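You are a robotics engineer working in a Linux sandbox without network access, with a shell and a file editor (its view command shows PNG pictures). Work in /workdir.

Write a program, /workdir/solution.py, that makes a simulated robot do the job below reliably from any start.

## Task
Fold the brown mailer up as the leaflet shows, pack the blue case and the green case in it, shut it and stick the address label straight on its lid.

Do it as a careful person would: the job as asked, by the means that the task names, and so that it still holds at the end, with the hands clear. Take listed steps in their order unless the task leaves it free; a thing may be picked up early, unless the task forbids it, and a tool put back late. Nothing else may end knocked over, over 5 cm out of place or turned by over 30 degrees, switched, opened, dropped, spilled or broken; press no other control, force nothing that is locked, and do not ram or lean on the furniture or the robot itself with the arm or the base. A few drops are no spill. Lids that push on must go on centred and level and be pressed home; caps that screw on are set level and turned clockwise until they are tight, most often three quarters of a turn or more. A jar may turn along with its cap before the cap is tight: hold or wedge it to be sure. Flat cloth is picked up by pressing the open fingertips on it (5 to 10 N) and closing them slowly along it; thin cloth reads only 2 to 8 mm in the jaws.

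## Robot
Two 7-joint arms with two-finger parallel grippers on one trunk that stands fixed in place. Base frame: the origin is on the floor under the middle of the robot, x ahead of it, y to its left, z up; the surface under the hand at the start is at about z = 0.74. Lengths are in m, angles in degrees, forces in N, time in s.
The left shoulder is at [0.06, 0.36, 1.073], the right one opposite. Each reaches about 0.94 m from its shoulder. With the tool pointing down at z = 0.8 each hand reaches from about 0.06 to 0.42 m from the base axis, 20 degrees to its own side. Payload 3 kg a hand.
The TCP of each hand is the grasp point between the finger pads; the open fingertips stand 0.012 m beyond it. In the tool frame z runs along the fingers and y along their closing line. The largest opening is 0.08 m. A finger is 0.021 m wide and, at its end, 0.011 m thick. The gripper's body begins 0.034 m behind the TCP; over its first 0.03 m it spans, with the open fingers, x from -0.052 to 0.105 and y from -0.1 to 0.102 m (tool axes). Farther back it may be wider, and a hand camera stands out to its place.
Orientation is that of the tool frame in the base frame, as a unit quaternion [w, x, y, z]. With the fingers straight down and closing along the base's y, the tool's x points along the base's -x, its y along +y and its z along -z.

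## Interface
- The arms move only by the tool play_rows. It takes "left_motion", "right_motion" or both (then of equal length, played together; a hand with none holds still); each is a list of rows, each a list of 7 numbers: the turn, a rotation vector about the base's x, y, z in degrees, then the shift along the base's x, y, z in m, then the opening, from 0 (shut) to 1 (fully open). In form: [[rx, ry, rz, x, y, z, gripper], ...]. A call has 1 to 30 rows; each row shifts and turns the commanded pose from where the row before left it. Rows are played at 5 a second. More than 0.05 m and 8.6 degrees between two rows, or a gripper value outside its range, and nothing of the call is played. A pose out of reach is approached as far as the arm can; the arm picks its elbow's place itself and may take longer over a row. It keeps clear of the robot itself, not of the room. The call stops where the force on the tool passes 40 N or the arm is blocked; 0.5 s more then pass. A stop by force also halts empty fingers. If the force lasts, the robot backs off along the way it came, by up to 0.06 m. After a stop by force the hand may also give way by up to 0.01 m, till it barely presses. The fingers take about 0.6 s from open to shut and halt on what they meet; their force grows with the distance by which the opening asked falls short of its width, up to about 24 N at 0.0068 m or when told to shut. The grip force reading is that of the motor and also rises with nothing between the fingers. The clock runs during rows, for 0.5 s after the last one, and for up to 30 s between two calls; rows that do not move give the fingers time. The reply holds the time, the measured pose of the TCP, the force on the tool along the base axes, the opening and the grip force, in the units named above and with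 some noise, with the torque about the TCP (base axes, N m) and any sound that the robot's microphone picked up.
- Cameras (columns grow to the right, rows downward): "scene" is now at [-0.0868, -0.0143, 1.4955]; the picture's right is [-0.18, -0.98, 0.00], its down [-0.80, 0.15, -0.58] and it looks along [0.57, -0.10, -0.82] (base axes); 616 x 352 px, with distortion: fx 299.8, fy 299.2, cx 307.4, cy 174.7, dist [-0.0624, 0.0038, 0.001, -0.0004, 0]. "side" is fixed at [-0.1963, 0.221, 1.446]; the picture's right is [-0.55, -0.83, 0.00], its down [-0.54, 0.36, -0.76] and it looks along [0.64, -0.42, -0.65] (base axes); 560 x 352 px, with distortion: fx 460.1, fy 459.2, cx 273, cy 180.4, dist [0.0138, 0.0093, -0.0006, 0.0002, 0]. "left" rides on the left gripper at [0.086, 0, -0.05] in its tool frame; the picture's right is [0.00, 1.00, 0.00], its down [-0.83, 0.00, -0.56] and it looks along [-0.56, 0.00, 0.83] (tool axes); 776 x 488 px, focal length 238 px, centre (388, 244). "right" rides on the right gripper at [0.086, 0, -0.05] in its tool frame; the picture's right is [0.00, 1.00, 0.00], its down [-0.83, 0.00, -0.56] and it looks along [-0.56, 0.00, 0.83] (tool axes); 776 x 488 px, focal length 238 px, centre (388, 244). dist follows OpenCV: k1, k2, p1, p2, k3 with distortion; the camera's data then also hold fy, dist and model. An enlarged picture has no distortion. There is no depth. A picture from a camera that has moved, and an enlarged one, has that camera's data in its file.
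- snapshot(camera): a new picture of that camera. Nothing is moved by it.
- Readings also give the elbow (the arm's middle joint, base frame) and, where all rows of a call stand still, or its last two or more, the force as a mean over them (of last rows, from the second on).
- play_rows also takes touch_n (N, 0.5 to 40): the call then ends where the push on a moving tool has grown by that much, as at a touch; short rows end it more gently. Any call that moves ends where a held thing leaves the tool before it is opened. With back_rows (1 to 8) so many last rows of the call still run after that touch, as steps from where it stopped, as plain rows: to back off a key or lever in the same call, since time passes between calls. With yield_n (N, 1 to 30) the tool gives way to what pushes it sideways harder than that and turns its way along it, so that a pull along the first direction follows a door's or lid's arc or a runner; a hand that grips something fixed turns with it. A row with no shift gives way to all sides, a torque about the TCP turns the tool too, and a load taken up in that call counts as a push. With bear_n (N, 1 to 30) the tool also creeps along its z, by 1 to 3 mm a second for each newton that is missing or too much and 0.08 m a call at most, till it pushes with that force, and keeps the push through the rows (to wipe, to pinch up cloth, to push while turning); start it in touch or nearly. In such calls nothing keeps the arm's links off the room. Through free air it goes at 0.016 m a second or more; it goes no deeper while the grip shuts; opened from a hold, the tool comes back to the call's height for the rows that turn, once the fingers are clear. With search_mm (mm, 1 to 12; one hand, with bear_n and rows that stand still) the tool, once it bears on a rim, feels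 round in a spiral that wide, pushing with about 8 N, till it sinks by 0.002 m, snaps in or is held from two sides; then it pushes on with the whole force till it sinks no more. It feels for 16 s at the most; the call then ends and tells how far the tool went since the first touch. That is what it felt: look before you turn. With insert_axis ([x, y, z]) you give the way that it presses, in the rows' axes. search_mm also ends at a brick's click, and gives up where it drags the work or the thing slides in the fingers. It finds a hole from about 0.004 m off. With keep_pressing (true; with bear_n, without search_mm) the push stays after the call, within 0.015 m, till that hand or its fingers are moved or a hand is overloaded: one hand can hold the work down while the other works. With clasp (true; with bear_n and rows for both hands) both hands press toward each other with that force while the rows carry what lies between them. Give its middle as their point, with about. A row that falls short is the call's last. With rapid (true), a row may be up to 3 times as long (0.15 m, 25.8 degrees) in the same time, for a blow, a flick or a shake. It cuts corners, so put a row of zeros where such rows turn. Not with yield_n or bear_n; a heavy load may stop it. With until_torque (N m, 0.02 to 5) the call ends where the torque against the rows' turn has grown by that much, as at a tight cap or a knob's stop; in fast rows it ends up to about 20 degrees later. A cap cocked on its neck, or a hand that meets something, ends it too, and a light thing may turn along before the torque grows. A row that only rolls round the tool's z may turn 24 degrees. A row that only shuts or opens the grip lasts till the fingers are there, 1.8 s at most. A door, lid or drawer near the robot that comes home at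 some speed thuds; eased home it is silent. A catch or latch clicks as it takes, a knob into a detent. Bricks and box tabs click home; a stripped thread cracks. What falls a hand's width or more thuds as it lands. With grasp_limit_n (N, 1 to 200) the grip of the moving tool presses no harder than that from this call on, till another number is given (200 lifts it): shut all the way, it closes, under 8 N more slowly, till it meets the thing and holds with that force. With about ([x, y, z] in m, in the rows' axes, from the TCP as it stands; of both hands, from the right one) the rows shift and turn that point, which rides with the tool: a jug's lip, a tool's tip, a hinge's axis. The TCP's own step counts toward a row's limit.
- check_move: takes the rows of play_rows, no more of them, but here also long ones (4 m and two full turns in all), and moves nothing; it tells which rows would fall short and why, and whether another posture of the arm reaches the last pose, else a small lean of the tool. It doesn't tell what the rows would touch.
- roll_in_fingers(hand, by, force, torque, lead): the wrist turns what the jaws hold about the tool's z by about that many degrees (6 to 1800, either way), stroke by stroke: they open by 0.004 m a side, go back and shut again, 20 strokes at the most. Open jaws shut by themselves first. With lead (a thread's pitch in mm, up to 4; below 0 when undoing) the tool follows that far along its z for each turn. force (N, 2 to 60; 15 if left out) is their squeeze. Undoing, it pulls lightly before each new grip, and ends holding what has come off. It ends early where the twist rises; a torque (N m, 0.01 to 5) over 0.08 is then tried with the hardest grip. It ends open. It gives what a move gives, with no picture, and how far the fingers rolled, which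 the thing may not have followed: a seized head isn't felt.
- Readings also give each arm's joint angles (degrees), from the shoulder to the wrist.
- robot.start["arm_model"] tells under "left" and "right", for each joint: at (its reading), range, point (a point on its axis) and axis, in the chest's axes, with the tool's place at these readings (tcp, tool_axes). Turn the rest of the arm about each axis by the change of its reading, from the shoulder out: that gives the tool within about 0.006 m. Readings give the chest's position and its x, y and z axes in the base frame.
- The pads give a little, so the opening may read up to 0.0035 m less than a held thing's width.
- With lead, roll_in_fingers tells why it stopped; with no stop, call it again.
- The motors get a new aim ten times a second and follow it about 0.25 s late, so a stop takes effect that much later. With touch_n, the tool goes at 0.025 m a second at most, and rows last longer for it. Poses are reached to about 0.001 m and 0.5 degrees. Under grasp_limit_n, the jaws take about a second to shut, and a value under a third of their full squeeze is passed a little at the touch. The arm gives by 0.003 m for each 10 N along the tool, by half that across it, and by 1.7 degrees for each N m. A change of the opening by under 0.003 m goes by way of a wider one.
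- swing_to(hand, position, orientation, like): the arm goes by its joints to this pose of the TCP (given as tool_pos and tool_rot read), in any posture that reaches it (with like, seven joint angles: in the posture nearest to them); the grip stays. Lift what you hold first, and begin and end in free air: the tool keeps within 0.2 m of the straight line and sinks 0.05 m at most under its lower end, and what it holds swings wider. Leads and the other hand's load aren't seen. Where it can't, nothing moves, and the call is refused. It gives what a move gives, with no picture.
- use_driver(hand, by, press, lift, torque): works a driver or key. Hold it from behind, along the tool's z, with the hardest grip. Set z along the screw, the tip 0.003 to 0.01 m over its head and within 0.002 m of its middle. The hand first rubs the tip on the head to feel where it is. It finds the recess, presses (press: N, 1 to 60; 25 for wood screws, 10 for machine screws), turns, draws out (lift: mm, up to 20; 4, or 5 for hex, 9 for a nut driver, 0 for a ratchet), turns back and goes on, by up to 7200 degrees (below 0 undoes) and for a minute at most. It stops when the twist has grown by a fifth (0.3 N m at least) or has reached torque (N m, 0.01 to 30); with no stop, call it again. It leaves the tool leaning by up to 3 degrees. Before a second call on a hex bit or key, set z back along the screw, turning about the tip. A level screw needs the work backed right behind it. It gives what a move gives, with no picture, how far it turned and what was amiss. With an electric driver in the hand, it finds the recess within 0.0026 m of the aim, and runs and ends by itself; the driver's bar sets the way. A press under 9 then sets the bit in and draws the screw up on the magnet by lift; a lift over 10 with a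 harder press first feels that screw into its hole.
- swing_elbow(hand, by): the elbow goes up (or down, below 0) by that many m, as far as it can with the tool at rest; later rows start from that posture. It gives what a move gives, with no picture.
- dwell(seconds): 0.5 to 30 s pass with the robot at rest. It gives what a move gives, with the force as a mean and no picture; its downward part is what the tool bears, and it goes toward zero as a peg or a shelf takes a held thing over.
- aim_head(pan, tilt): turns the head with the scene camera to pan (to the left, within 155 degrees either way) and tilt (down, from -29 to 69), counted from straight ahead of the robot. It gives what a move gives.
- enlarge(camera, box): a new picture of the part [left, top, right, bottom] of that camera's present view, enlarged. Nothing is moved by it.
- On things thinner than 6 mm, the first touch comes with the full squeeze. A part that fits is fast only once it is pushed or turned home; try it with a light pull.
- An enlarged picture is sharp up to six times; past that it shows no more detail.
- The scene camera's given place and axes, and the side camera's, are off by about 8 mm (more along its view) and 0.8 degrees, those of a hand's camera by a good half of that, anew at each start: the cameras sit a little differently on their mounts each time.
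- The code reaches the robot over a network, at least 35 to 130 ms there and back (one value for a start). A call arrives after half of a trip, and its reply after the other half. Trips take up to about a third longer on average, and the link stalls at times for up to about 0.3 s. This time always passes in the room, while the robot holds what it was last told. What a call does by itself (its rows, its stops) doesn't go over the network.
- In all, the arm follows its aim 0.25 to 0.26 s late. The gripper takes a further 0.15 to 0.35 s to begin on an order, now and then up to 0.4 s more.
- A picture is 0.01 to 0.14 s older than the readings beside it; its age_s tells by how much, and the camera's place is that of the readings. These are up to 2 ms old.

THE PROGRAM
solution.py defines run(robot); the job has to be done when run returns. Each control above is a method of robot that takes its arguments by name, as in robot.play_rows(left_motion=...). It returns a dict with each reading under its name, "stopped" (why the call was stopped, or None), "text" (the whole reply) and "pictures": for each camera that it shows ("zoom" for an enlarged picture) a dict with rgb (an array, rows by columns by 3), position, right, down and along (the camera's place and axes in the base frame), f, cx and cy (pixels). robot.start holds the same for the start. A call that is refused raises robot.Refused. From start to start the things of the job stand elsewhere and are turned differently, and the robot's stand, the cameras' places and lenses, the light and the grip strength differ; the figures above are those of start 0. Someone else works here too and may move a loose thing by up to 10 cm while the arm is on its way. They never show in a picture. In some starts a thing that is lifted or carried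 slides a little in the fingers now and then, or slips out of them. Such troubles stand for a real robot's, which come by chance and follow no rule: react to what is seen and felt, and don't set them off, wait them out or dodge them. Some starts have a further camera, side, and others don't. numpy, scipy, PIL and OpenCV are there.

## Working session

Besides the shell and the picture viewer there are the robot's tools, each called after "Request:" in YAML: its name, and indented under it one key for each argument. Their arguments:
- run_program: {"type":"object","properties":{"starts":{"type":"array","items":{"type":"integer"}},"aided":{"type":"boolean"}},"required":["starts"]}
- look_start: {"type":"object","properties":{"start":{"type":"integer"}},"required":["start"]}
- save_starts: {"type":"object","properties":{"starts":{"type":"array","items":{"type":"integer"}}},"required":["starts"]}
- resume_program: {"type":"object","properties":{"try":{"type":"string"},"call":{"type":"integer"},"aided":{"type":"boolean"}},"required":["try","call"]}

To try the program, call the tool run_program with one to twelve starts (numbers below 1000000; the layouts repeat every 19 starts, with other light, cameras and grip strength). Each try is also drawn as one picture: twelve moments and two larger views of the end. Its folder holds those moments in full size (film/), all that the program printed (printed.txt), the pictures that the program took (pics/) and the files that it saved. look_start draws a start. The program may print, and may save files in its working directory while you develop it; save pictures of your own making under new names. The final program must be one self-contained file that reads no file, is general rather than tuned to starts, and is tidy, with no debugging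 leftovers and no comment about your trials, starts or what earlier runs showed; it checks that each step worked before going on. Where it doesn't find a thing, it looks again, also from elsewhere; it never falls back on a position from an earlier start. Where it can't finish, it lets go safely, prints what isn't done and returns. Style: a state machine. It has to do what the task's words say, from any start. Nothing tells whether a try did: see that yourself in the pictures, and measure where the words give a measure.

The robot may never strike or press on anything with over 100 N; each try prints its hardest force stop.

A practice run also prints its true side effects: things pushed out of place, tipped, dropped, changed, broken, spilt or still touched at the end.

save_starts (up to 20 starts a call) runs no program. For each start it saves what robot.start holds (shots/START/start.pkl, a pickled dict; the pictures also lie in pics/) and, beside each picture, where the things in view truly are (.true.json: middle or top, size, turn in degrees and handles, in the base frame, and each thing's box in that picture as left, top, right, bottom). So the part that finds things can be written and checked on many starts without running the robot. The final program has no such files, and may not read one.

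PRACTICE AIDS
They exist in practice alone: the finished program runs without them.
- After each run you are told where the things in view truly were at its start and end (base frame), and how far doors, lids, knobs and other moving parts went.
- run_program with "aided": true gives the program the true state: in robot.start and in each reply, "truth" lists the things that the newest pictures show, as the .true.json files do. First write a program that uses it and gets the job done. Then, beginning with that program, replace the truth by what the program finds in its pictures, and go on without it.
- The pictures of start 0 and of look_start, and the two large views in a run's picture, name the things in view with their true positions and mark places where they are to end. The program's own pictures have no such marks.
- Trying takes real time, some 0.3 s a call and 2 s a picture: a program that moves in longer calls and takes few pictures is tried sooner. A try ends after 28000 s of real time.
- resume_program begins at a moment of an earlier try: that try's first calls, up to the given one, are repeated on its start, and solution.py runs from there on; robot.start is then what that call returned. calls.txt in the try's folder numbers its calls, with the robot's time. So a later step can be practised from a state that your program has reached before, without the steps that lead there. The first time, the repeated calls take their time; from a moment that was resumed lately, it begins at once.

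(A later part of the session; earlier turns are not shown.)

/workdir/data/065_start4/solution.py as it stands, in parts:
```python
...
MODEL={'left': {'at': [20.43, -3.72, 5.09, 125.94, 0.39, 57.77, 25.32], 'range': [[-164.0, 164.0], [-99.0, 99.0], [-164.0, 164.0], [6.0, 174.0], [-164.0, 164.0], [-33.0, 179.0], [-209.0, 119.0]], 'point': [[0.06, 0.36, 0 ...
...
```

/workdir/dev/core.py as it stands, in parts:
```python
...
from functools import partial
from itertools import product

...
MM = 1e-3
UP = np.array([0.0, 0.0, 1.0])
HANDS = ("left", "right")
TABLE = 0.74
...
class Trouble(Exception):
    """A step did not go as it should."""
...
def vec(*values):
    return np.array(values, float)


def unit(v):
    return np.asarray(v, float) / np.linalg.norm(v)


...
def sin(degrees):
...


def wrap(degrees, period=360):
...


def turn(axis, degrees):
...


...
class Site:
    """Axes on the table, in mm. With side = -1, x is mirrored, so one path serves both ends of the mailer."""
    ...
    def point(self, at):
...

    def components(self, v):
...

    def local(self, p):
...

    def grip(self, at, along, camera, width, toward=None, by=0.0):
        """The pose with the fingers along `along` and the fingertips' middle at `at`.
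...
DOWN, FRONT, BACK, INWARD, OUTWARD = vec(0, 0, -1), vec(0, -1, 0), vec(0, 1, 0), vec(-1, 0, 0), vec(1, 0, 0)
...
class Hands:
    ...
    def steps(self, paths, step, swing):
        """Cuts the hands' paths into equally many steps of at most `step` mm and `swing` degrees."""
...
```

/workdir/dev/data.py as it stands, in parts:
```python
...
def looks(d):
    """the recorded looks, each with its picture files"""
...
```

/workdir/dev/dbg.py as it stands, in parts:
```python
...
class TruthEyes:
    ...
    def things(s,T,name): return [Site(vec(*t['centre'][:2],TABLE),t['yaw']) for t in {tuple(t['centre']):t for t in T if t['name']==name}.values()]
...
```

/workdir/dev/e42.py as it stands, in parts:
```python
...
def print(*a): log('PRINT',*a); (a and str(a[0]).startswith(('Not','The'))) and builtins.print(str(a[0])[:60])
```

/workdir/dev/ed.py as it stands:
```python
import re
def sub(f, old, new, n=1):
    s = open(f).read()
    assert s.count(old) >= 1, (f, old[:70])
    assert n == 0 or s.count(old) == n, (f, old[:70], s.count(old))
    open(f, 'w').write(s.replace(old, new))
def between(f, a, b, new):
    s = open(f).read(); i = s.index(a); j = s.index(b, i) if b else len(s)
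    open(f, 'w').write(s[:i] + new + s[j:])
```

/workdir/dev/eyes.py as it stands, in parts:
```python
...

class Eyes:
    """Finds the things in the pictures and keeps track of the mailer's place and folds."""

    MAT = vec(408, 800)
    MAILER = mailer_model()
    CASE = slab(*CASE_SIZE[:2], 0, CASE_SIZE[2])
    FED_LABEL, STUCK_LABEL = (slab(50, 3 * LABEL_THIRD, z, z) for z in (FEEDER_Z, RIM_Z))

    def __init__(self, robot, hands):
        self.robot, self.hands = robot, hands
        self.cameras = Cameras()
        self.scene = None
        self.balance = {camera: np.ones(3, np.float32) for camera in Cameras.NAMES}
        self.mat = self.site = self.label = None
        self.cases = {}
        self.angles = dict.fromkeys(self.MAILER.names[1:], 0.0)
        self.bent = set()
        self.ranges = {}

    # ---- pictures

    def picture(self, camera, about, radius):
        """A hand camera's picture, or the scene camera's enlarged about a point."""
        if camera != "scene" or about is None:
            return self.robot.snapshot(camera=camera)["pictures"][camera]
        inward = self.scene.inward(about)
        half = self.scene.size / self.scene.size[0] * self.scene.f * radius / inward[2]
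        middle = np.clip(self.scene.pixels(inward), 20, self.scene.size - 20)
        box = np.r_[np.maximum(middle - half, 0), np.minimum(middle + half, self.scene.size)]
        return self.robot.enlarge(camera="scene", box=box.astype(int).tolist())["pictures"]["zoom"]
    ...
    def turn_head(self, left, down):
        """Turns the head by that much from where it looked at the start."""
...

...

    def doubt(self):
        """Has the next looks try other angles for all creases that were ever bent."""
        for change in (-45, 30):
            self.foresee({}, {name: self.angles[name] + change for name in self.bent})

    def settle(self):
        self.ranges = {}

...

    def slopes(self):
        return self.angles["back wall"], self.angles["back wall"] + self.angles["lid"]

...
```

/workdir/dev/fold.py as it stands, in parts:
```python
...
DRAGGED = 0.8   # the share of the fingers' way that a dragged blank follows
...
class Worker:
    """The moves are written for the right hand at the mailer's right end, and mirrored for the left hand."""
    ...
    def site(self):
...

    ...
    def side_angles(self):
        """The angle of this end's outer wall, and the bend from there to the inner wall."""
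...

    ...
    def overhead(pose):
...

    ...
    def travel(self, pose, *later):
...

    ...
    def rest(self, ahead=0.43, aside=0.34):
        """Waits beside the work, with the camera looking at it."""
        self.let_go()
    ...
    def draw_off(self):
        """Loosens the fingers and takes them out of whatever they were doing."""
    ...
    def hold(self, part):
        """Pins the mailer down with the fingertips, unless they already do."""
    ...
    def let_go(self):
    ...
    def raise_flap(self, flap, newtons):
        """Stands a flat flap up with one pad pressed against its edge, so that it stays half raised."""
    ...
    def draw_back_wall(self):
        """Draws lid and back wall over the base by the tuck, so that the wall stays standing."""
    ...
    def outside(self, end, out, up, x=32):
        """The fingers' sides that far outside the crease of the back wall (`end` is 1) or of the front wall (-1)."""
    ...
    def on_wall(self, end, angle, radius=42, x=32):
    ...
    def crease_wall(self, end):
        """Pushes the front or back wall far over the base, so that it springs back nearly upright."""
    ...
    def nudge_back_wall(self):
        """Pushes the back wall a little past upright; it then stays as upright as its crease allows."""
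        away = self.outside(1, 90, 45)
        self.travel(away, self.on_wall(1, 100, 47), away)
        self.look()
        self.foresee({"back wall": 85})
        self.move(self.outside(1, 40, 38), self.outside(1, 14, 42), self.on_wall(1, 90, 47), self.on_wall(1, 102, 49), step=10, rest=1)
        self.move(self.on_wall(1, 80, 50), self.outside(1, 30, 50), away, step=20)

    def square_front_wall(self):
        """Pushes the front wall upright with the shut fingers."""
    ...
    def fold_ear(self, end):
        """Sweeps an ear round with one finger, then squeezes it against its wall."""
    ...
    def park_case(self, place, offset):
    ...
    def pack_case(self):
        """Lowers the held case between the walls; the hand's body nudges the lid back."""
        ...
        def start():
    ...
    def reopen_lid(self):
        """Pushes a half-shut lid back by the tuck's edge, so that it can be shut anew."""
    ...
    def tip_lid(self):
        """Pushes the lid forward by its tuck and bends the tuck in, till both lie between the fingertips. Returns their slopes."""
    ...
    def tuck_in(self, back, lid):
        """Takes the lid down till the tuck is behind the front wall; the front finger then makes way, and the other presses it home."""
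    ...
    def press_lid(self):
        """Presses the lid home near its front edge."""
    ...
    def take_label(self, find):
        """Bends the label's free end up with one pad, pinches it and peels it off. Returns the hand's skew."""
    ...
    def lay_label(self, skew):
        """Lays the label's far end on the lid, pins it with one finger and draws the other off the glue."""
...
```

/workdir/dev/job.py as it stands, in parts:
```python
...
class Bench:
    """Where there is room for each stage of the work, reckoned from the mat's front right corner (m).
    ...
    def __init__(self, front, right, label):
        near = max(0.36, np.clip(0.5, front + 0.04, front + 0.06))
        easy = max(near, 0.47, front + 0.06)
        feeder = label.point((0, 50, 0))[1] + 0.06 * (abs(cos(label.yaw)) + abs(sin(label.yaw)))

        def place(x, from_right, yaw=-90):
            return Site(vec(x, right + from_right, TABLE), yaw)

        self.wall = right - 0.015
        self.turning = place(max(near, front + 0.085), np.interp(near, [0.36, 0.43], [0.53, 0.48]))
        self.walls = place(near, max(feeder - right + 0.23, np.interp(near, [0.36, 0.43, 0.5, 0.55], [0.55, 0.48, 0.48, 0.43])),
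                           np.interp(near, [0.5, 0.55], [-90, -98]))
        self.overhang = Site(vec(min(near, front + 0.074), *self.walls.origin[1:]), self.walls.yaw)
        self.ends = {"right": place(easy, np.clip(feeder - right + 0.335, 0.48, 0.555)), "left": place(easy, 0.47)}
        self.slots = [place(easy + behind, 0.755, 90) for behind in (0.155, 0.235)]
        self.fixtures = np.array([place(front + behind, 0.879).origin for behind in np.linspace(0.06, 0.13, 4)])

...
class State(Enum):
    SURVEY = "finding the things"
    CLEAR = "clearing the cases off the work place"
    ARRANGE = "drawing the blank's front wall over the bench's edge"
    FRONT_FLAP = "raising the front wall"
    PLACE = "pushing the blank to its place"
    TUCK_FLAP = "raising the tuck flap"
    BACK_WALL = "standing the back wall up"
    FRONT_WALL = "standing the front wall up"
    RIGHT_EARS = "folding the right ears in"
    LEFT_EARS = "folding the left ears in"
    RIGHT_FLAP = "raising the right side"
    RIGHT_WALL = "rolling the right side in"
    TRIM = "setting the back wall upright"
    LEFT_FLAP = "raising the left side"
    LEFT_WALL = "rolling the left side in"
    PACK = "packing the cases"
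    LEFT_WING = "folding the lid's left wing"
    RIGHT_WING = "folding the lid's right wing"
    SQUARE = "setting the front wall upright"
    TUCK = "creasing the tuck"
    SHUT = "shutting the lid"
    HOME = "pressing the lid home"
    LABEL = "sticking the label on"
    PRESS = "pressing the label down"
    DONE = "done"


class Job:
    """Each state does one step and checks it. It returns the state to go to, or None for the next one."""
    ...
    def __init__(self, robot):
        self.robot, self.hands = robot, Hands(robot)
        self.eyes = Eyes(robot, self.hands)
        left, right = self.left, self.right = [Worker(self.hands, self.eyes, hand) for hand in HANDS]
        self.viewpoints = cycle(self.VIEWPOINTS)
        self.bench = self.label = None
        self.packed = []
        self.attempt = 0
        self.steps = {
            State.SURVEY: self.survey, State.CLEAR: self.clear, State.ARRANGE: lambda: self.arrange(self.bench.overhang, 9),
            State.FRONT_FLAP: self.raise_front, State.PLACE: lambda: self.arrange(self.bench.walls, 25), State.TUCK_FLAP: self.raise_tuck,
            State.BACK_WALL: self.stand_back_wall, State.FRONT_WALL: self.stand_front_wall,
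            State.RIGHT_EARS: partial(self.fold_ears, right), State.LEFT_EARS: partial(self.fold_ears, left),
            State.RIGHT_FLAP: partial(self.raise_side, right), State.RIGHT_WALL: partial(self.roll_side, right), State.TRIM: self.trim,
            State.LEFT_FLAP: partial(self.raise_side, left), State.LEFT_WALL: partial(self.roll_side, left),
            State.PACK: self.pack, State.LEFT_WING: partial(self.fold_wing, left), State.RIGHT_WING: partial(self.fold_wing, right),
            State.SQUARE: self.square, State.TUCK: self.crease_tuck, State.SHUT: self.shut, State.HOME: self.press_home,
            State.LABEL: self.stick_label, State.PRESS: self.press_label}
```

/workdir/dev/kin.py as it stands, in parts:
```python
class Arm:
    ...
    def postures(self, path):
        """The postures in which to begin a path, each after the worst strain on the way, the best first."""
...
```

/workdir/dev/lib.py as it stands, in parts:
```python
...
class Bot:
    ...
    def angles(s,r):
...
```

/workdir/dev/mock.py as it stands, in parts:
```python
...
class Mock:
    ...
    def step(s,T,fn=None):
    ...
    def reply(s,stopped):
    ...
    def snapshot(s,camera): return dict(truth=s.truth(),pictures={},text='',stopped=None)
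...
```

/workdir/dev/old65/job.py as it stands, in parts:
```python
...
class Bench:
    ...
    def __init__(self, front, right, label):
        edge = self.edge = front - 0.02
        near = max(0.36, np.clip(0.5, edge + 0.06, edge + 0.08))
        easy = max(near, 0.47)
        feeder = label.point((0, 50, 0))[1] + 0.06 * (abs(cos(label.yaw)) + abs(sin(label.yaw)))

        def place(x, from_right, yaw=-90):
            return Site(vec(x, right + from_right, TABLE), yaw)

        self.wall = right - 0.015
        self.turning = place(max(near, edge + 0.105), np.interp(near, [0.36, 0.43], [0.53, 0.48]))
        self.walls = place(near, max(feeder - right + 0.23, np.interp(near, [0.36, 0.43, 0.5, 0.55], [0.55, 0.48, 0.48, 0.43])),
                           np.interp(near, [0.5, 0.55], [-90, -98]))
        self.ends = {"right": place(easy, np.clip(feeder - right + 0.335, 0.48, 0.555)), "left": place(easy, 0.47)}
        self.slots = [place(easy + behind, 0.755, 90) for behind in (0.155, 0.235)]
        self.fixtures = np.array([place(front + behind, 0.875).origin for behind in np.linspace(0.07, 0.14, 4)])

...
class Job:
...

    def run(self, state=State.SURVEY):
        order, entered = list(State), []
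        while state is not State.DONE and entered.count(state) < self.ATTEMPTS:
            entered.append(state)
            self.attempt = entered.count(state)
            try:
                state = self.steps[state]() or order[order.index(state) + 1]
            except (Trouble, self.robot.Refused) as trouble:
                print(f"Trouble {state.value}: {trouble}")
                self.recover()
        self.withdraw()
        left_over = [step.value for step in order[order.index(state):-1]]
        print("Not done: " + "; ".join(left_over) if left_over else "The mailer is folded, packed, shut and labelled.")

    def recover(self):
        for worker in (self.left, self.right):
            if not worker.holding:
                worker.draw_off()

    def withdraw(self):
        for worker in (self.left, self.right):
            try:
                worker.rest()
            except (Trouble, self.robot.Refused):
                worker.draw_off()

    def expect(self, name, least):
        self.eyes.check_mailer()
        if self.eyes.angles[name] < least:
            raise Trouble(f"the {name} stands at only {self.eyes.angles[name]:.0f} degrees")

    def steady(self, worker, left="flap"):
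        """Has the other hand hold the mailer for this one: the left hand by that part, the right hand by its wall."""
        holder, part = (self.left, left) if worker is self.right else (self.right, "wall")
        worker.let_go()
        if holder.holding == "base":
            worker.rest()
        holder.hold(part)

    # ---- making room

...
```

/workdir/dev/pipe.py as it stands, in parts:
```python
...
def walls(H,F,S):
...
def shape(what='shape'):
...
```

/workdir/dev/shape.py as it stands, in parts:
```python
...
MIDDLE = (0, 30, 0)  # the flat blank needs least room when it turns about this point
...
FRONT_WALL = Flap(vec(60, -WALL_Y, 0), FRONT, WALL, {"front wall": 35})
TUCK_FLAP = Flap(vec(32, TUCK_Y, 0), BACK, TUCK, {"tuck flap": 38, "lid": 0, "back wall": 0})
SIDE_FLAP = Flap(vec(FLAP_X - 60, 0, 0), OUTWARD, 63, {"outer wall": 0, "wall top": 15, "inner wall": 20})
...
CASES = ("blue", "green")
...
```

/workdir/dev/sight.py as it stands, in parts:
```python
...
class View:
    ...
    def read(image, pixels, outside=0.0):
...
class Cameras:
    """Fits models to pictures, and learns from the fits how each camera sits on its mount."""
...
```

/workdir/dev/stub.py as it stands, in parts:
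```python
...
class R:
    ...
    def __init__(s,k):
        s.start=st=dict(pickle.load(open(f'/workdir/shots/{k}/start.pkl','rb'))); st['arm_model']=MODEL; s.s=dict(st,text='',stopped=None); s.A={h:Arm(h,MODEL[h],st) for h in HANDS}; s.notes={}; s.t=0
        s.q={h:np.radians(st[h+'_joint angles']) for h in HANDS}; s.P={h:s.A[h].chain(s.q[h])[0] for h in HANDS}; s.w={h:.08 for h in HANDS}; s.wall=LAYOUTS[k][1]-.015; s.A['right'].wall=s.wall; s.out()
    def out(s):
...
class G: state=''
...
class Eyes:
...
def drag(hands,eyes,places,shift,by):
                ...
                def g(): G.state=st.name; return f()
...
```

```bash
cd /workdir/dev; cat > /tmp/e.py <<'EOF'
from ed import *
f='job.py'
sub(f,'''    LEFT_EARS = "folding the left ears in"
    RIGHT_FLAP = "raising the right side"
    RIGHT_WALL = "rolling the right side in"
    TRIM = "setting the back wall upright"
''','''    RIGHT_FLAP = "raising the right side"
    NUDGE = "setting the back wall upright"
    RIGHT_WALL = "rolling the right side in"
    TRIM = "keeping the back wall upright"
    LEFT_EARS = "folding the left ears in"
''')
between(f,'            State.RIGHT_EARS: partial','            State.PACK:','''            State.RIGHT_EARS: partial(self.fold_ears, right), State.RIGHT_FLAP: partial(self.raise_side, right), State.NUDGE: self.nudge,
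            State.RIGHT_WALL: partial(self.roll_side, right), State.TRIM: self.trim,
            State.LEFT_EARS: partial(self.fold_ears, left), State.LEFT_FLAP: partial(self.raise_side, left),
            State.LEFT_WALL: partial(self.roll_side, left),
''')
sub(f,'easy = max(near, 0.47, front + 0.06)','easy = max(near, 0.47)')
sub('core.py','from itertools import product','from itertools import cycle, product')
open(f,'a').write('''
    def run(self, state=State.SURVEY):
        order, entered = list(State), []
        while state is not State.DONE and entered.count(state) < self.ATTEMPTS:
            entered.append(state)
            self.attempt = entered.count(state)
            try:
                state = self.steps[state]() or order[order.index(state) + 1]
                self.eyes.settle()
            except self.TROUBLES as trouble:
                print(f"Trouble {state.value}: {trouble}")
                with suppress(*self.TROUBLES):
                    self.recover(trouble)
        self.withdraw()
        left_over = [step.value for step in order[order.index(state):-1]]
        print("Not done: " + "; ".join(left_over) if left_over else "The mailer is folded, packed, shut and labelled.")

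    def recover(self, trouble):
        for worker in (self.left, self.right):
            if not worker.holding:
                worker.draw_off()
        if isinstance(trouble, Lost):
            self.look_elsewhere()

    def look_elsewhere(self):
        ahead, aside, *head = next(self.viewpoints)
        self.left.rest(ahead, aside)
        self.right.rest(ahead, aside)
        self.eyes.turn_head(*head)
        if self.bench:
            self.eyes.recover_mailer()

    def withdraw(self):
        for worker in (self.left, self.right):
            try:
                worker.rest()
            except self.TROUBLES:
                with suppress(*self.TROUBLES):
                    worker.draw_off()

    def expect(self, name, least):
        self.eyes.check_mailer()
        if self.eyes.angles[name] < least:
            raise Trouble(f"the {name} stands at only {self.eyes.angles[name]:.0f} degrees")

    def by_attempt(self, *choices):
        return choices[(self.attempt - 1) % len(choices)]

    def steady(self, worker, part=None):
        """Has the other hand hold the mailer for this one: by that part, or else the left hand by its flap and the right by its wall."""
        holder, usual = (self.left, "flap") if worker is self.right else (self.right, "wall")
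        worker.let_go()
        if holder.holding == "base":
            worker.rest()
        holder.hold(part or usual)

    # ---- making room

    def survey(self):
        if self.attempt == 1:
            self.left.rest()
            self.right.rest()
        self.eyes.survey()
        self.bench = Bench(*self.eyes.mat * MM, self.eyes.label)
        self.hands.arms["right"].wall = self.bench.wall

    def take_case(self, colour, offsets, goal):
        """Takes the case in a grip that leaves the hand room and lets it go on to the goal. Returns the grip's offset."""
        case, arm = self.eyes.find_case(colour), self.hands.arms["left"]

        def way(heading, offset):
            pose, later = (site.grip((offset, 0, z), DOWN, OUTWARD, 0) for site, z in ((Site(case.origin, heading), 3), (goal, 50)))
            return [self.left.overhead(pose), pose, later, self.left.overhead(later)]

        def find():
            seen = self.eyes.find_case(colour)
            return Site(seen.origin, heading + wrap(seen.yaw - heading, 180))

        grips = [(heading, offset) for heading in (case.yaw, case.yaw + 180) for offset in offsets]
        for heading, offset in sorted(grips, key=lambda grip: abs(grip[1]) / 20 - min(self.bench.room(way(*grip)[1]), 20) - 2 * sin(grip[0])):
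            if arm.postures(way(heading, offset)):
                self.left.take_case(find, offset, way(heading, offset)[2])
                return offset
        raise Trouble(f"the {colour} case is out of reach")

    def clear(self):
        def distance(colour, slot):
            return np.linalg.norm(self.eyes.cases[colour].origin - slot.origin)

        def waiting():
            return [colour for colour in CASES if min(distance(colour, slot) for slot in self.bench.slots) > 12 * MM]

        def room(move):
            colour, slot = move
            other = self.eyes.cases[CASES[colour == CASES[0]]]
            return min(np.linalg.norm(other.point((x, 0, 0)) - slot.point((y, 0, 0))) for x in (-23, 23) for y in (-23, 0, 23))

        for _ in CASES:
            if waiting():
                colour, slot = max(((colour, slot) for colour in waiting() for slot in self.bench.slots), key=room)
                self.left.park_case(slot, self.take_case(colour, (0, -36, 36), slot))
                self.eyes.cases[colour] = slot
                self.eyes.find_case(colour)
        if waiting():
            raise Trouble("a case is not where it was put")

    def arrange(self, goal, within):
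        """Drags and turns the blank to that site, within so many mm."""
        self.eyes.check_mailer()
        for _ in range(10):
            by = wrap(goal.yaw - self.eyes.site.yaw)
            shift = (self.bench.turning if abs(by) > 35 else goal).point(MIDDLE) - self.eyes.site.point(MIDDLE)
            if abs(shift[0]) < within * MM and abs(shift[1]) < max(12, within) * MM and abs(by) < 3 + within / 9:
                return
            for worker in (self.left, self.right):
                if worker.holding or worker is self.left and np.linalg.norm(shift) > 60 * MM:
                    worker.rest()
            if np.linalg.norm(shift) > 60 * MM:
                drag(self.hands, self.eyes, {self.right: -unit(shift) * 30 * MM}, shift / DRAGGED, 0)
            else:
                by = np.clip(by / DRAGGED, -80, 80)
                apart = turn(UP, -by / 2) @ vec(0, 0.105, 0)
                drag(self.hands, self.eyes, {self.right: -apart, self.left: apart}, shift / DRAGGED, by)
        raise Trouble("the blank does not come to its place")

    def make_room(self, worker):
        """Draws the mailer by its left flap to where this hand has room at its end."""
        goal = self.bench.ends[worker.hand]
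        for _ in range(3):
            shift = goal.origin - self.eyes.site.origin
            if abs(shift[0]) < 20 * MM and -20 * MM < shift[1] * worker.side < 8 * MM and abs(wrap(goal.yaw - self.eyes.site.yaw)) < 7:
                return
            self.left.let_go()
            self.right.rest()
            self.left.draw(goal)

    # ---- folding

    def lifter(self):
        """The hand that has room to raise the front wall and the tuck; the other one pins the base down."""
        lifter, holder = (self.left, self.right) if self.bench.walls.origin[0] < 0.4 else (self.right, self.left)
        if not holder.holding:
            lifter.rest()
        holder.hold("base")
        return lifter

    def raise_front(self):
        lifter = self.lifter()
        if np.linalg.norm(self.eyes.site.origin - self.bench.overhang.origin) > 25 * MM:
            return State.ARRANGE
        lifter.raise_flap(FRONT_WALL, self.by_attempt(7, 9, 5.5, 12))
        self.expect("front wall", 22)

    def raise_tuck(self):
        """A flap that slips off the pad keeps a slight bend, which gives the pad a better hold the next time."""
        for newtons in self.by_attempt((5, 6.5), (4, 8)):
            self.lifter().raise_flap(TUCK_FLAP, newtons)
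            self.eyes.check_mailer()
            if self.eyes.angles["tuck flap"] > 22:
                return
        raise Trouble("the tuck flap did not stay up")

    def stand_back_wall(self):
        self.steady(self.right)
        if self.eyes.angles["back wall"] < 50:
            if self.eyes.angles["tuck flap"] < 16:
                return State.TUCK_FLAP
            self.right.draw_back_wall()
            self.expect("back wall", 50)
        self.right.crease_wall(1)
        self.expect("back wall", 72)

    def stand_front_wall(self):
        self.make_room(self.right)
        self.steady(self.right)
        self.right.crease_wall(-1)
        self.expect("front wall", 72)

    def fold_ears(self, worker):
        self.make_room(worker)
        for end, name in ((-1, "front ear"), (1, "back ear")):
            if self.eyes.angles[f"{worker.hand} {name}"] < 70:
                self.steady(worker)
                worker.fold_ear(end)
                self.expect(f"{worker.hand} {name}", 70)

    def raise_side(self, worker):
        self.steady(worker)
        worker.raise_flap(SIDE_FLAP, self.by_attempt(4, 5, 4.5, 3.5))
        self.eyes.check_mailer()
        if sum(worker.side_angles()) < 24:
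            raise Trouble("the side flap did not stay up")

    def nudge(self):
        """The first side catches both walls by their ears, so these have to be nearly upright then."""
        self.steady(self.right)
        self.right.nudge_back_wall()
        self.expect("back wall", 76 if self.attempt < 3 else 60)

    def roll_side(self, worker):
        self.steady(worker)
        clicked = worker.roll_side()
        self.eyes.check_mailer()
        if not clicked and sum(worker.side_angles()) < 255:
            raise Trouble("the tab did not click home")

    def trim(self):
        if self.eyes.angles["back wall"] < 80:
            self.nudge()

    # ---- packing, shutting, labelling

    def pack(self):
        def in_box():
            return self.eyes.share_in_box(colour) > 0.65

        for colour in CASES[len(self.packed):]:
            self.steady(self.left)
            if self.attempt == 1 or not in_box():
                self.take_case(colour, (0,), self.left.site)
                self.left.pack_case()
                if not in_box():
                    raise Trouble(f"the {colour} case is not in the box")
            self.packed.append(colour)

    def fold_wing(self, worker):
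        self.steady(worker, "wall's front" if worker is self.right else "wall")
        worker.fold_wing()
        self.expect(f"{worker.hand} lid wing", 86 if self.attempt < 3 else 75)

    def square(self):
        """Only an upright front wall holds the tuck."""
        if self.eyes.angles["front wall"] < 82:
            self.steady(self.right, "wall's edge")
            self.right.square_front_wall()
            self.expect("front wall", 80 if self.attempt < 3 else 0)

    def crease_tuck(self):
        self.steady(self.right, "wall's edge")
        self.right.crease_tuck()
        self.expect("tuck flap", 35)

    def shut(self):
        self.steady(self.right, "wall's edge")
        if self.eyes.slopes()[1] < 150:
            if self.eyes.slopes()[1] > 118:
                self.right.reopen_lid()
            self.right.tuck_in(*self.right.tip_lid())
            self.expect("lid", 150 - self.eyes.slopes()[0])

    def press_home(self):
        self.steady(self.right, "wall's edge")
        self.right.press_lid()
        self.eyes.check_mailer()
        if self.eyes.slopes()[1] < 150:
            return State.SHUT
        if self.eyes.slopes()[1] < 172:
            raise Trouble("the lid does not go home")

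    def stick_label(self):
        self.left.rest()
        if self.attempt > 1:
            with suppress(Lost):
                self.label = self.eyes.find_stuck_label()
        if not self.label:
            self.right.lay_label(self.right.take_label(self.eyes.find_label))
            self.right.rest()
            self.label = self.eyes.find_stuck_label()

    def press_label(self):
        self.right.press_label(self.label)
        self.right.rest()
        self.label = self.eyes.find_stuck_label()
        if self.eyes.slopes()[1] < 168:
            return State.SHUT


def run(robot):
    Job(robot).run()
''')
sub(f,'''        self.viewpoints = cycle''','''        self.troubles = Trouble, robot.Refused
        self.viewpoints = cycle''')
sub(f,'self.TROUBLES','self.troubles',0)
f='eyes.py'
between(f,'    def doubt(self','    def settle','')
sub(f,'''    def slopes(self):''','''    def recover_mailer(self):
        """Looks for the mailer; if it isn't seen as expected, tries other angles for all creases that were ever bent."""
        try:
            self.check_mailer()
        except Lost:
            for change in (-45, 30):
                self.foresee({}, {name: self.angles[name] + change for name in self.bent})
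            self.check_mailer()

    def slopes(self):''')
EOF
PYTHONPATH=. python /tmp/e.py
cat > consts.py <<'EOF'
LAYOUTS=[(0.268,-0.562,0.456,-0.49),(0.42,-0.518,0.675,-0.398),(0.368,-0.514,0.571,-0.422),(0.324,-0.514,0.498,-0.437),(0.224,-0.514,0.513,-0.339),(0.32,-0.566,0.416,-0.479),(0.524,-0.514,0.797,-0.39),(0.372,-0.562,0.434,-0.477),(0.424,-0.562,0.65,-0.473),(0.268,-0.614,0.549,-0.439),(0.42,-0.514,0.64,-0.358),(0.428,-0.514,0.561,-0.444),(0.42,-0.514,0.625,-0.434),(0.472,-0.562,0.661,-0.47),(0.276,-0.566,0.551,-0.466),(0.32,-0.614,0.603,-0.527),(0.424,-0.514,0.496,-0.402),(0.424,-0.518,0.515,-0.418),(0.416,-0.518,0.629,-0.439)]
EOF
grep ^MODEL old65/consts.py >> consts.py
cat > /tmp/e.py <<'EOF'
from ed import *
between('stub.py','class Eyes:','_park=','''class Eyes:
    def __init__(s,r,h):
        T=things(G.k); g=lambda n:[Site(vec(*t['c'][:2],TABLE),t['yaw']) for t in T if t['name']==n]
        s.site=g('brown mailer')[0]; s.cases=dict(zip(CASES,g('case'))); s.label=g('address label')[0]; G.E=s; s.n=0; s.mat=vec(*LAYOUTS[G.k][:2])*1000
        s.angles={p:0. for p in ['front wall','back wall','lid','tuck flap']+[h+' '+p for h in HANDS for p in('front ear','back ear','outer wall','wall top','inner wall','lid wing')]}
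    def check_mailer(s): s.n+=1
    def foresee(s,g,m=()): s.angles.update(g)
    def foresee_move(s,about,shift,by):
        o=about+shift*.93+turn(UP,by*.93)@(s.site.origin-about); s.site=Site(vec(*o[:2],TABLE),s.site.yaw+by*.93)
    def settle(s): pass
    def slopes(s): return s.angles['back wall'],s.angles['back wall']+s.angles['lid']
    def survey(s): pass
    def find_case(s,c): G.c=c; return s.cases[c]
    def share_in_box(s,c): return 1
    def find_label(s): return s.label
    def find_stuck_label(s): return Site(s.site.point((19,0,0)),s.site.yaw)
    label_place=find_stuck_label
_draw=Worker.draw
def draw(s,goal): _draw(s,goal); G.E.site=Site(goal.origin+vec(*DXY,0),goal.yaw+DYAW)
Worker.draw=draw
import os; DYAW=float(os.environ.get('DYAW',0)); DXY=eval(os.environ.get('DXY','0,0'))
''')
sub('stub.py',"s.wall=LAYOUTS","s.wall=LAYOUTS")
EOF
PYTHONPATH=. python /tmp/e.py; time python stub.py "range(19)" 2>&1 | cut -c1-700
```

```text
0 t818 looks 68 ok  TUCK_FLA l raise_flap gap 11; BACK_WAL r let_go gap 11; BACK_WAL l hold q4 167; FRONT_WA l rise q4 167
1 t806 looks 68 ok  
2 t786 looks 66 ok  TUCK_FLA r raise_flap gap 5; LABEL r take_label bigswing 132; LABEL r lay_label bigswing 131
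3 t813 looks 70 ok  TUCK_FLA l raise_flap gap 3; BACK_WAL r let_go gap 9; LABEL r take_label bigswing 133; LABEL r lay_label bigswing 197
4 t814 looks 68 ok  ARRANGE l drag q4 169; FRONT_FL l rise q4 169; FRONT_FL l raise_flap q4 170; FRONT_FL l raise_flap REACH 0; PLACE l rise REACH 0; PLACE l rise q4 170; PLACE l rest q4 167; TUCK_FLA l raise_flap gap -1; BACK_WAL r let_go gap 3; BACK_WAL l hold q4 167; FRONT_WA l rise q4 167; FRONT_WA l draw q4 167; LABEL r lay_label bigswing 288
5 t747 looks 62 ok  TUCK_FLA l raise_flap gap 8; BACK_WAL r let_go gap 9
6 t332 looks 30 NOWAY NUDGE    NOWAY right [array([ 0.713, -0.03 ,  0.992]), array([ 0.713, -0.03 ,  0.796]), array([ 0.615, -0.03 ,  0.8  ]), array([ 0.713, -0.03 ,  0.796]), array([ 0.713, -0.03 ,  0.992])] now [  9.   4.  11. 127.   4.  48.  18.]  
7 t830 looks 70 ok  
8 t759 looks 64 ok  LABEL r lay_label bigswing 131
9 t821 looks 68 ok  ARRANGE r drag q4 169; BACK_WAL r draw_back_wall q4 170; LABEL r lay_label bigswing 277
10 t766 looks 64 ok  
11 t777 looks 66 ok  
12 t787 looks 66 ok  
13 t797 looks 68 ok  
14 t796 looks 66 ok  SURVEY r rise wall -3; SURVEY r rest wall -3; TUCK_FLA l raise_flap gap 11; BACK_WAL r let_go gap 12; BACK_WAL l hold q4 167; FRONT_WA l rise q4 167; LABEL r lay_label bigswing 143
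15 t838 looks 70 ok  BACK_WAL r draw_back_wall q4 169; FRONT_WA r crease_wall q4 166; RIGHT_EA r rise q4 167; LABEL r lay_label bigswing 141
16 t779 looks 64 ok  
17 t785 looks 66 ok  
18 t758 looks 64 ok  
real	8m21.911s
user	15m12.385s
sys	0m0.547s
```

```bash
cd /workdir/dev; cat > /tmp/e.py <<'EOF'
from ed import *
sub('job.py','''        self.overhang = Site(vec(min(near, front + 0.074), *self.walls.origin[1:]), self.walls.yaw)
''','''        nearer = max(0, near - front - 0.074)
        self.overhang = place(near - nearer, max(feeder + 0.23, self.walls.origin[1] - 1.8 * max(0, nearer - 0.02)) - right, self.walls.yaw)
''')
sub('fold.py','''        away = self.outside(1, 90, 45)
        self.travel(away, self.on_wall(1, 100, 47), away)''','''        away = self.outside(1, 52, 45)
        self.travel(away, self.on_wall(1, 100, 47), away)''')
EOF
PYTHONPATH=. python /tmp/e.py; time python stub.py "[4,6]" TUCK,FRONT_FLAP,NUDGE 2>&1 | cut -c1-260
```

```text
4
   FRONT_FLAP left swing [ -7 -29  10 154   6  54 -47]
   FRONT_FLAP right swing [ 22 -31  14 165  54  39 -95]
   FRONT_FLAP left swing [ 62 -25   4 157  -2  46 -24]
   TUCK_FLAP right swing [ 29 -13  10 150  51  32 -90]
   TUCK_FLAP left swing [ 16  15  15 110  -2  59 -60]
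     ! ('TUCK_FLA', 'l', 'raise_flap', 'gap') 5 ['travel:75', 'approach:82', 'raise_flap:160'] q[ 18  35  12 113  -8  37 -57] p[577  57 800]
     ! ('BACK_WAL', 'r', 'let_go', 'gap') 3 ['let_go:133'] q[  33   23   10  139   99   17 -143] p[404 -46 781]
   NUDGE right swing [  10   35   29   83   -3   84 -142]
   TUCK left swing [  5   5  14 143 100  71  32]
   TUCK right swing [  2   5  29 125  -3  50 -57]
     ! ('LABEL', 'r', 'lay_label', 'bigswing') -288 ['lay_label:563'] q[136  58 -83 144  57  32 103] p[ 503 -297  921]
6
   FRONT_FLAP right swing [ -7 -28  10 154   6  54 -47]
   FRONT_FLAP left swing [ -3  28  36 103  18  45 -83]
   FRONT_FLAP right swing [ 18  -8  12 141  -1  44 -50]
   TUCK_FLAP right swing [  8  45  12  63  -7  76 -61]
   NUDGE right swing [  19   49   12   55    1   97 -152]
   TUCK left swing [  2  17  14 126  94  70  37]
   TUCK right swing [-14  24  45 106 -20  58 -51]
real	0m50.848s
user	1m31.016s
sys	0m0.310s
```

```bash
cd /workdir/dev; cat > dbg.py <<'EOF'


import sys,pickle,builtins,copy,time,traceback
np.set_printoptions(precision=1,suppress=True,linewidth=220)
class D: log=None; state=''; looks=[]; n=0; pics=[]; told={}; T=[]; PEEK={}; E=None
def log(*a):
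    D.log=D.log or open('log.txt','w'); builtins.print(*a,file=D.log,flush=True)
def print(*a):
    log('PRINT',*a)
    if not str(a[0]).startswith('Trouble'): builtins.print(str(a[0])[:60])
def short(n): return {'lid':'lid','tuck flap':'tuck'}.get(n,''.join(w[0] for w in n.split()))
def angs(A): return ' '.join('%s=%.0f'%(short(k),v) for k,v in A.items() if abs(v)>2)
def parts(T): return {t['name'][13:]:t for t in T if t['name'].startswith('brown mailer')}
class Spy:
    def __init__(s,r): s.r=r; s.start=r.start; s.Refused=r.Refused; s.last=r.start
    def __getattr__(s,n):
        def f(**k):
            D.n+=1; fr=sys._getframe(1); names=[]
            while fr and fr.f_code.co_name!='run':
                if fr.f_code.co_name not in('move','move_both','play','swing_to','<lambda>','<listcomp>'): names.append('%s:%d'%(fr.f_code.co_name,fr.f_lineno))
                fr=fr.f_back
            try: r=getattr(s.r,n)(**k)
            except s.r.Refused as e: log(D.n,n,names[:2],'REFUSED',str(e)[:300]); raise
            if n in('snapshot','enlarge'): D.pics.append((D.n,next(iter(r['pictures'])))); D.T=D.T+(r.get('truth') or []); return r
            s.last=r; S=getattr(D.E,'site',None) or Site(vec(0,0,.74),0); t='%d t%.0f %s'%(D.n,r['clock'],'<'.join(names[:2]))
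            for h in HANDS:
                if h+'_motion' in k or k.get('hand')==h or r['stopped']:
                    t+=' %s p%s F%s w%.1f'%(h[0].upper(),S.local(np.array(r[h+'_tool_pos'])).round().astype(int),S.components(np.array(r[h+'_force'])).round().astype(int),r[h+'_gripper_width']*1000)
                    if n=='swing_to' or r['stopped'] or r[h+'_joint angles'][3]>163: t+=' q%s'%np.round(r[h+'_joint angles']).astype(int)
            extra=[l[:260] for l in r['text'].split('\n') if l and not l.startswith(('clock','left_','right_','chest','head','truth'))]
            extra=[l for l in extra if r['stopped'] or any(w in l for w in('heard','reach','short','meet','itself'))]
            log(t,*extra)
            who=names[0].split(':')[0] if names else ''
            if who in D.PEEK and 'truth' in s.start and n=='play_rows':
                D.n+=1; N=parts(s.r.snapshot(camera='left' if 'left_motion' in k else 'right').get('truth') or [])
                log('  PEEK #%d'%D.n,' '.join('%s=%s'%(short(k),N[k]['now']) for k in N if short(k) in D.PEEK[who].split()))
            return r
        return f
def watch(name):
    f=getattr(Eyes,name)
    def g(s,*a):
        top=not getattr(D,'inside',0); D.inside=getattr(D,'inside',0)+1; out=None; t0=time.process_time(); by=sys._getframe(1).f_code.co_name; by=sys._getframe(2).f_code.co_name if by in('look','find','in_box') else by
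        if top: D.pics=[]; D.T=[]; D.fits=[]; before=pickle.loads(pickle.dumps(dict(site=s.site and (s.site.origin,s.site.yaw),angles=s.angles,ranges=s.ranges,bent=s.bent,errors=s.cameras.errors,cov=s.cameras.covariance,balance=s.balance,mat=s.mat,cases={k:(v.origin,v.yaw) for k,v in s.cases.items()},label=s.label and (s.label.origin,s.label.yaw))))
        try: out=f(s,*a); return out
        except Trouble as e: out='LOST'; raise
        finally:
            D.inside-=1
            if top:
                D.looks.append(dict(kind=name,args=a,state=D.state,by=by,n=D.n,pics=D.pics,truth=D.T,before=before,reply={k:v for k,v in s.hands.reply.items() if k not in('pictures','truth','text')}))
                t='   %s %d #%d m%s cpu%.1f'%({'check_mailer':'look'}.get(name,name),len(D.looks)-1,D.n,'/'.join('%.2f'%m for m in D.fits[-3:]),time.process_time()-t0)
                if isinstance(out,str): t+=' LOST'
                N=parts(D.T); D.err=''
                if s.site and name not in('find_case','find_label'):
                    t+=' @%.0f %.0f %.1f %s'%(*s.site.origin[:2]*1000,s.site.yaw,angs(s.angles))
                    if '' in N: e=np.r_[-s.site.local(vec(*N['']['centre']))[:2],wrap(s.site.yaw-N['']['yaw'])]; D.err+=' e%s'%e if abs(e).max()>1.6 else ''; D.err+=' tilt%d'%N['']['tilt'] if N['']['tilt']>1 else ''
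                    D.err+=''.join(' %s:%s'%(short(k),v['now']) for k,v in N.items() if 'now' in v and abs(v['now']-s.angles[k])>5)
                    if D.err: t+=' TRUE'+D.err
                if isinstance(out,Site):
                    c=[x for x in D.T if x['name']==('case' if name=='find_case' else 'address label')]; t+=' %s %s %.1f'%(a[:1],out.origin[:2]*1000,out.yaw)
                    if c: c=min(c,key=lambda x:np.linalg.norm(x['centre'][:2]-out.origin[:2])); t+=' err %s %.1f z%.0f tilt%s'%(out.origin[:2]*1000-vec(*c['centre'][:2])*1000,wrap(out.yaw-c['yaw'],180),c['centre'][2]*1000-740,c['tilt'])
                    if name=='find_stuck_label': print('label on lid %s %.1f'%(s.site.local(out.origin)[:2],wrap(out.yaw-s.site.yaw,180)))
                if name=='share_in_box' and not isinstance(out,str): t+=' %s %.2f %s'%(a[0],out,{(*s.site.local(vec(*x['centre'])).round().astype(int).tolist(),round(wrap(x['yaw']-s.site.yaw,180)),x['tilt']) for x in D.T if x['name']=='case'})
                if name=='survey': t+=' mat %s'%s.mat
                log(t)
    setattr(Eyes,name,g)
for _n in('survey','check_mailer','find_case','find_label','find_stuck_label','share_in_box'): watch(_n)
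_fit=Cameras.fit
def fit(*a,**k): r=_fit(*a,**k); D.fits.append(r.matched); return r
Cameras.fit=fit
def run(robot):
    if 'arm_model' not in robot.start: robot.start['arm_model']=MODEL
    job=Job(Spy(robot)); D.E=job.eyes; D.model=robot.start['arm_model']
    def told(state,f):
        def g():
            D.state=state.name; log('=====',state.name,'call',D.n); D.err=''
            try: return f()
            finally:
                A=job.eyes.angles; S=job.eyes.site; new={k:v for k,v in A.items() if abs(v-D.told.get(k,0))>4}; D.told.update(new)
                log('PRINT %s t%.0f #%d'%(state.name,job.hands.reply['clock'],D.n),'@%.0f %.0f %.0f'%(*S.origin[:2]*1000,S.yaw) if S else '',' '.join('%s=%.0f'%(short(k),v) for k,v in new.items()),'TRUE'+D.err if D.err else '')
                pickle.dump(dict(looks=D.looks,model=D.model),open('looks.pkl','wb'))
        return g
    job.steps={k:told(k,f) for k,f in job.steps.items()}
    first=tweak(job)
    try:
        if first is not False: job.run(*[first] if first else [])
    except Exception: log('PRINT CRASH',traceback.format_exc()); raise
def tweak(job): pass
EOF
cat > mk.sh <<'EOF'
#!/bin/bash
# mk.sh [extra.py] : debug build;  mk.sh final : tidy build
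cd /workdir/dev
if [ "$1" = final ]; then cat core.py kin.py shape.py sight.py eyes.py fold.py job.py > ../solution.py
else cat core.py kin.py shape.py sight.py eyes.py fold.py job.py dbg.py consts.py "$@" > ../solution.py; fi
python -c "exec(compile(open('/workdir/solution.py').read(),'s','exec'))"; python -m pyflakes ../solution.py 2>/dev/null | head
EOF
cat > e50.py <<'EOF'
D.PEEK={'tuck_in':'fw bw lid tuck llw rlw'}
EOF
./mk.sh e50.py; wc -l ../solution.py
```

```text
2010 ../solution.py
```

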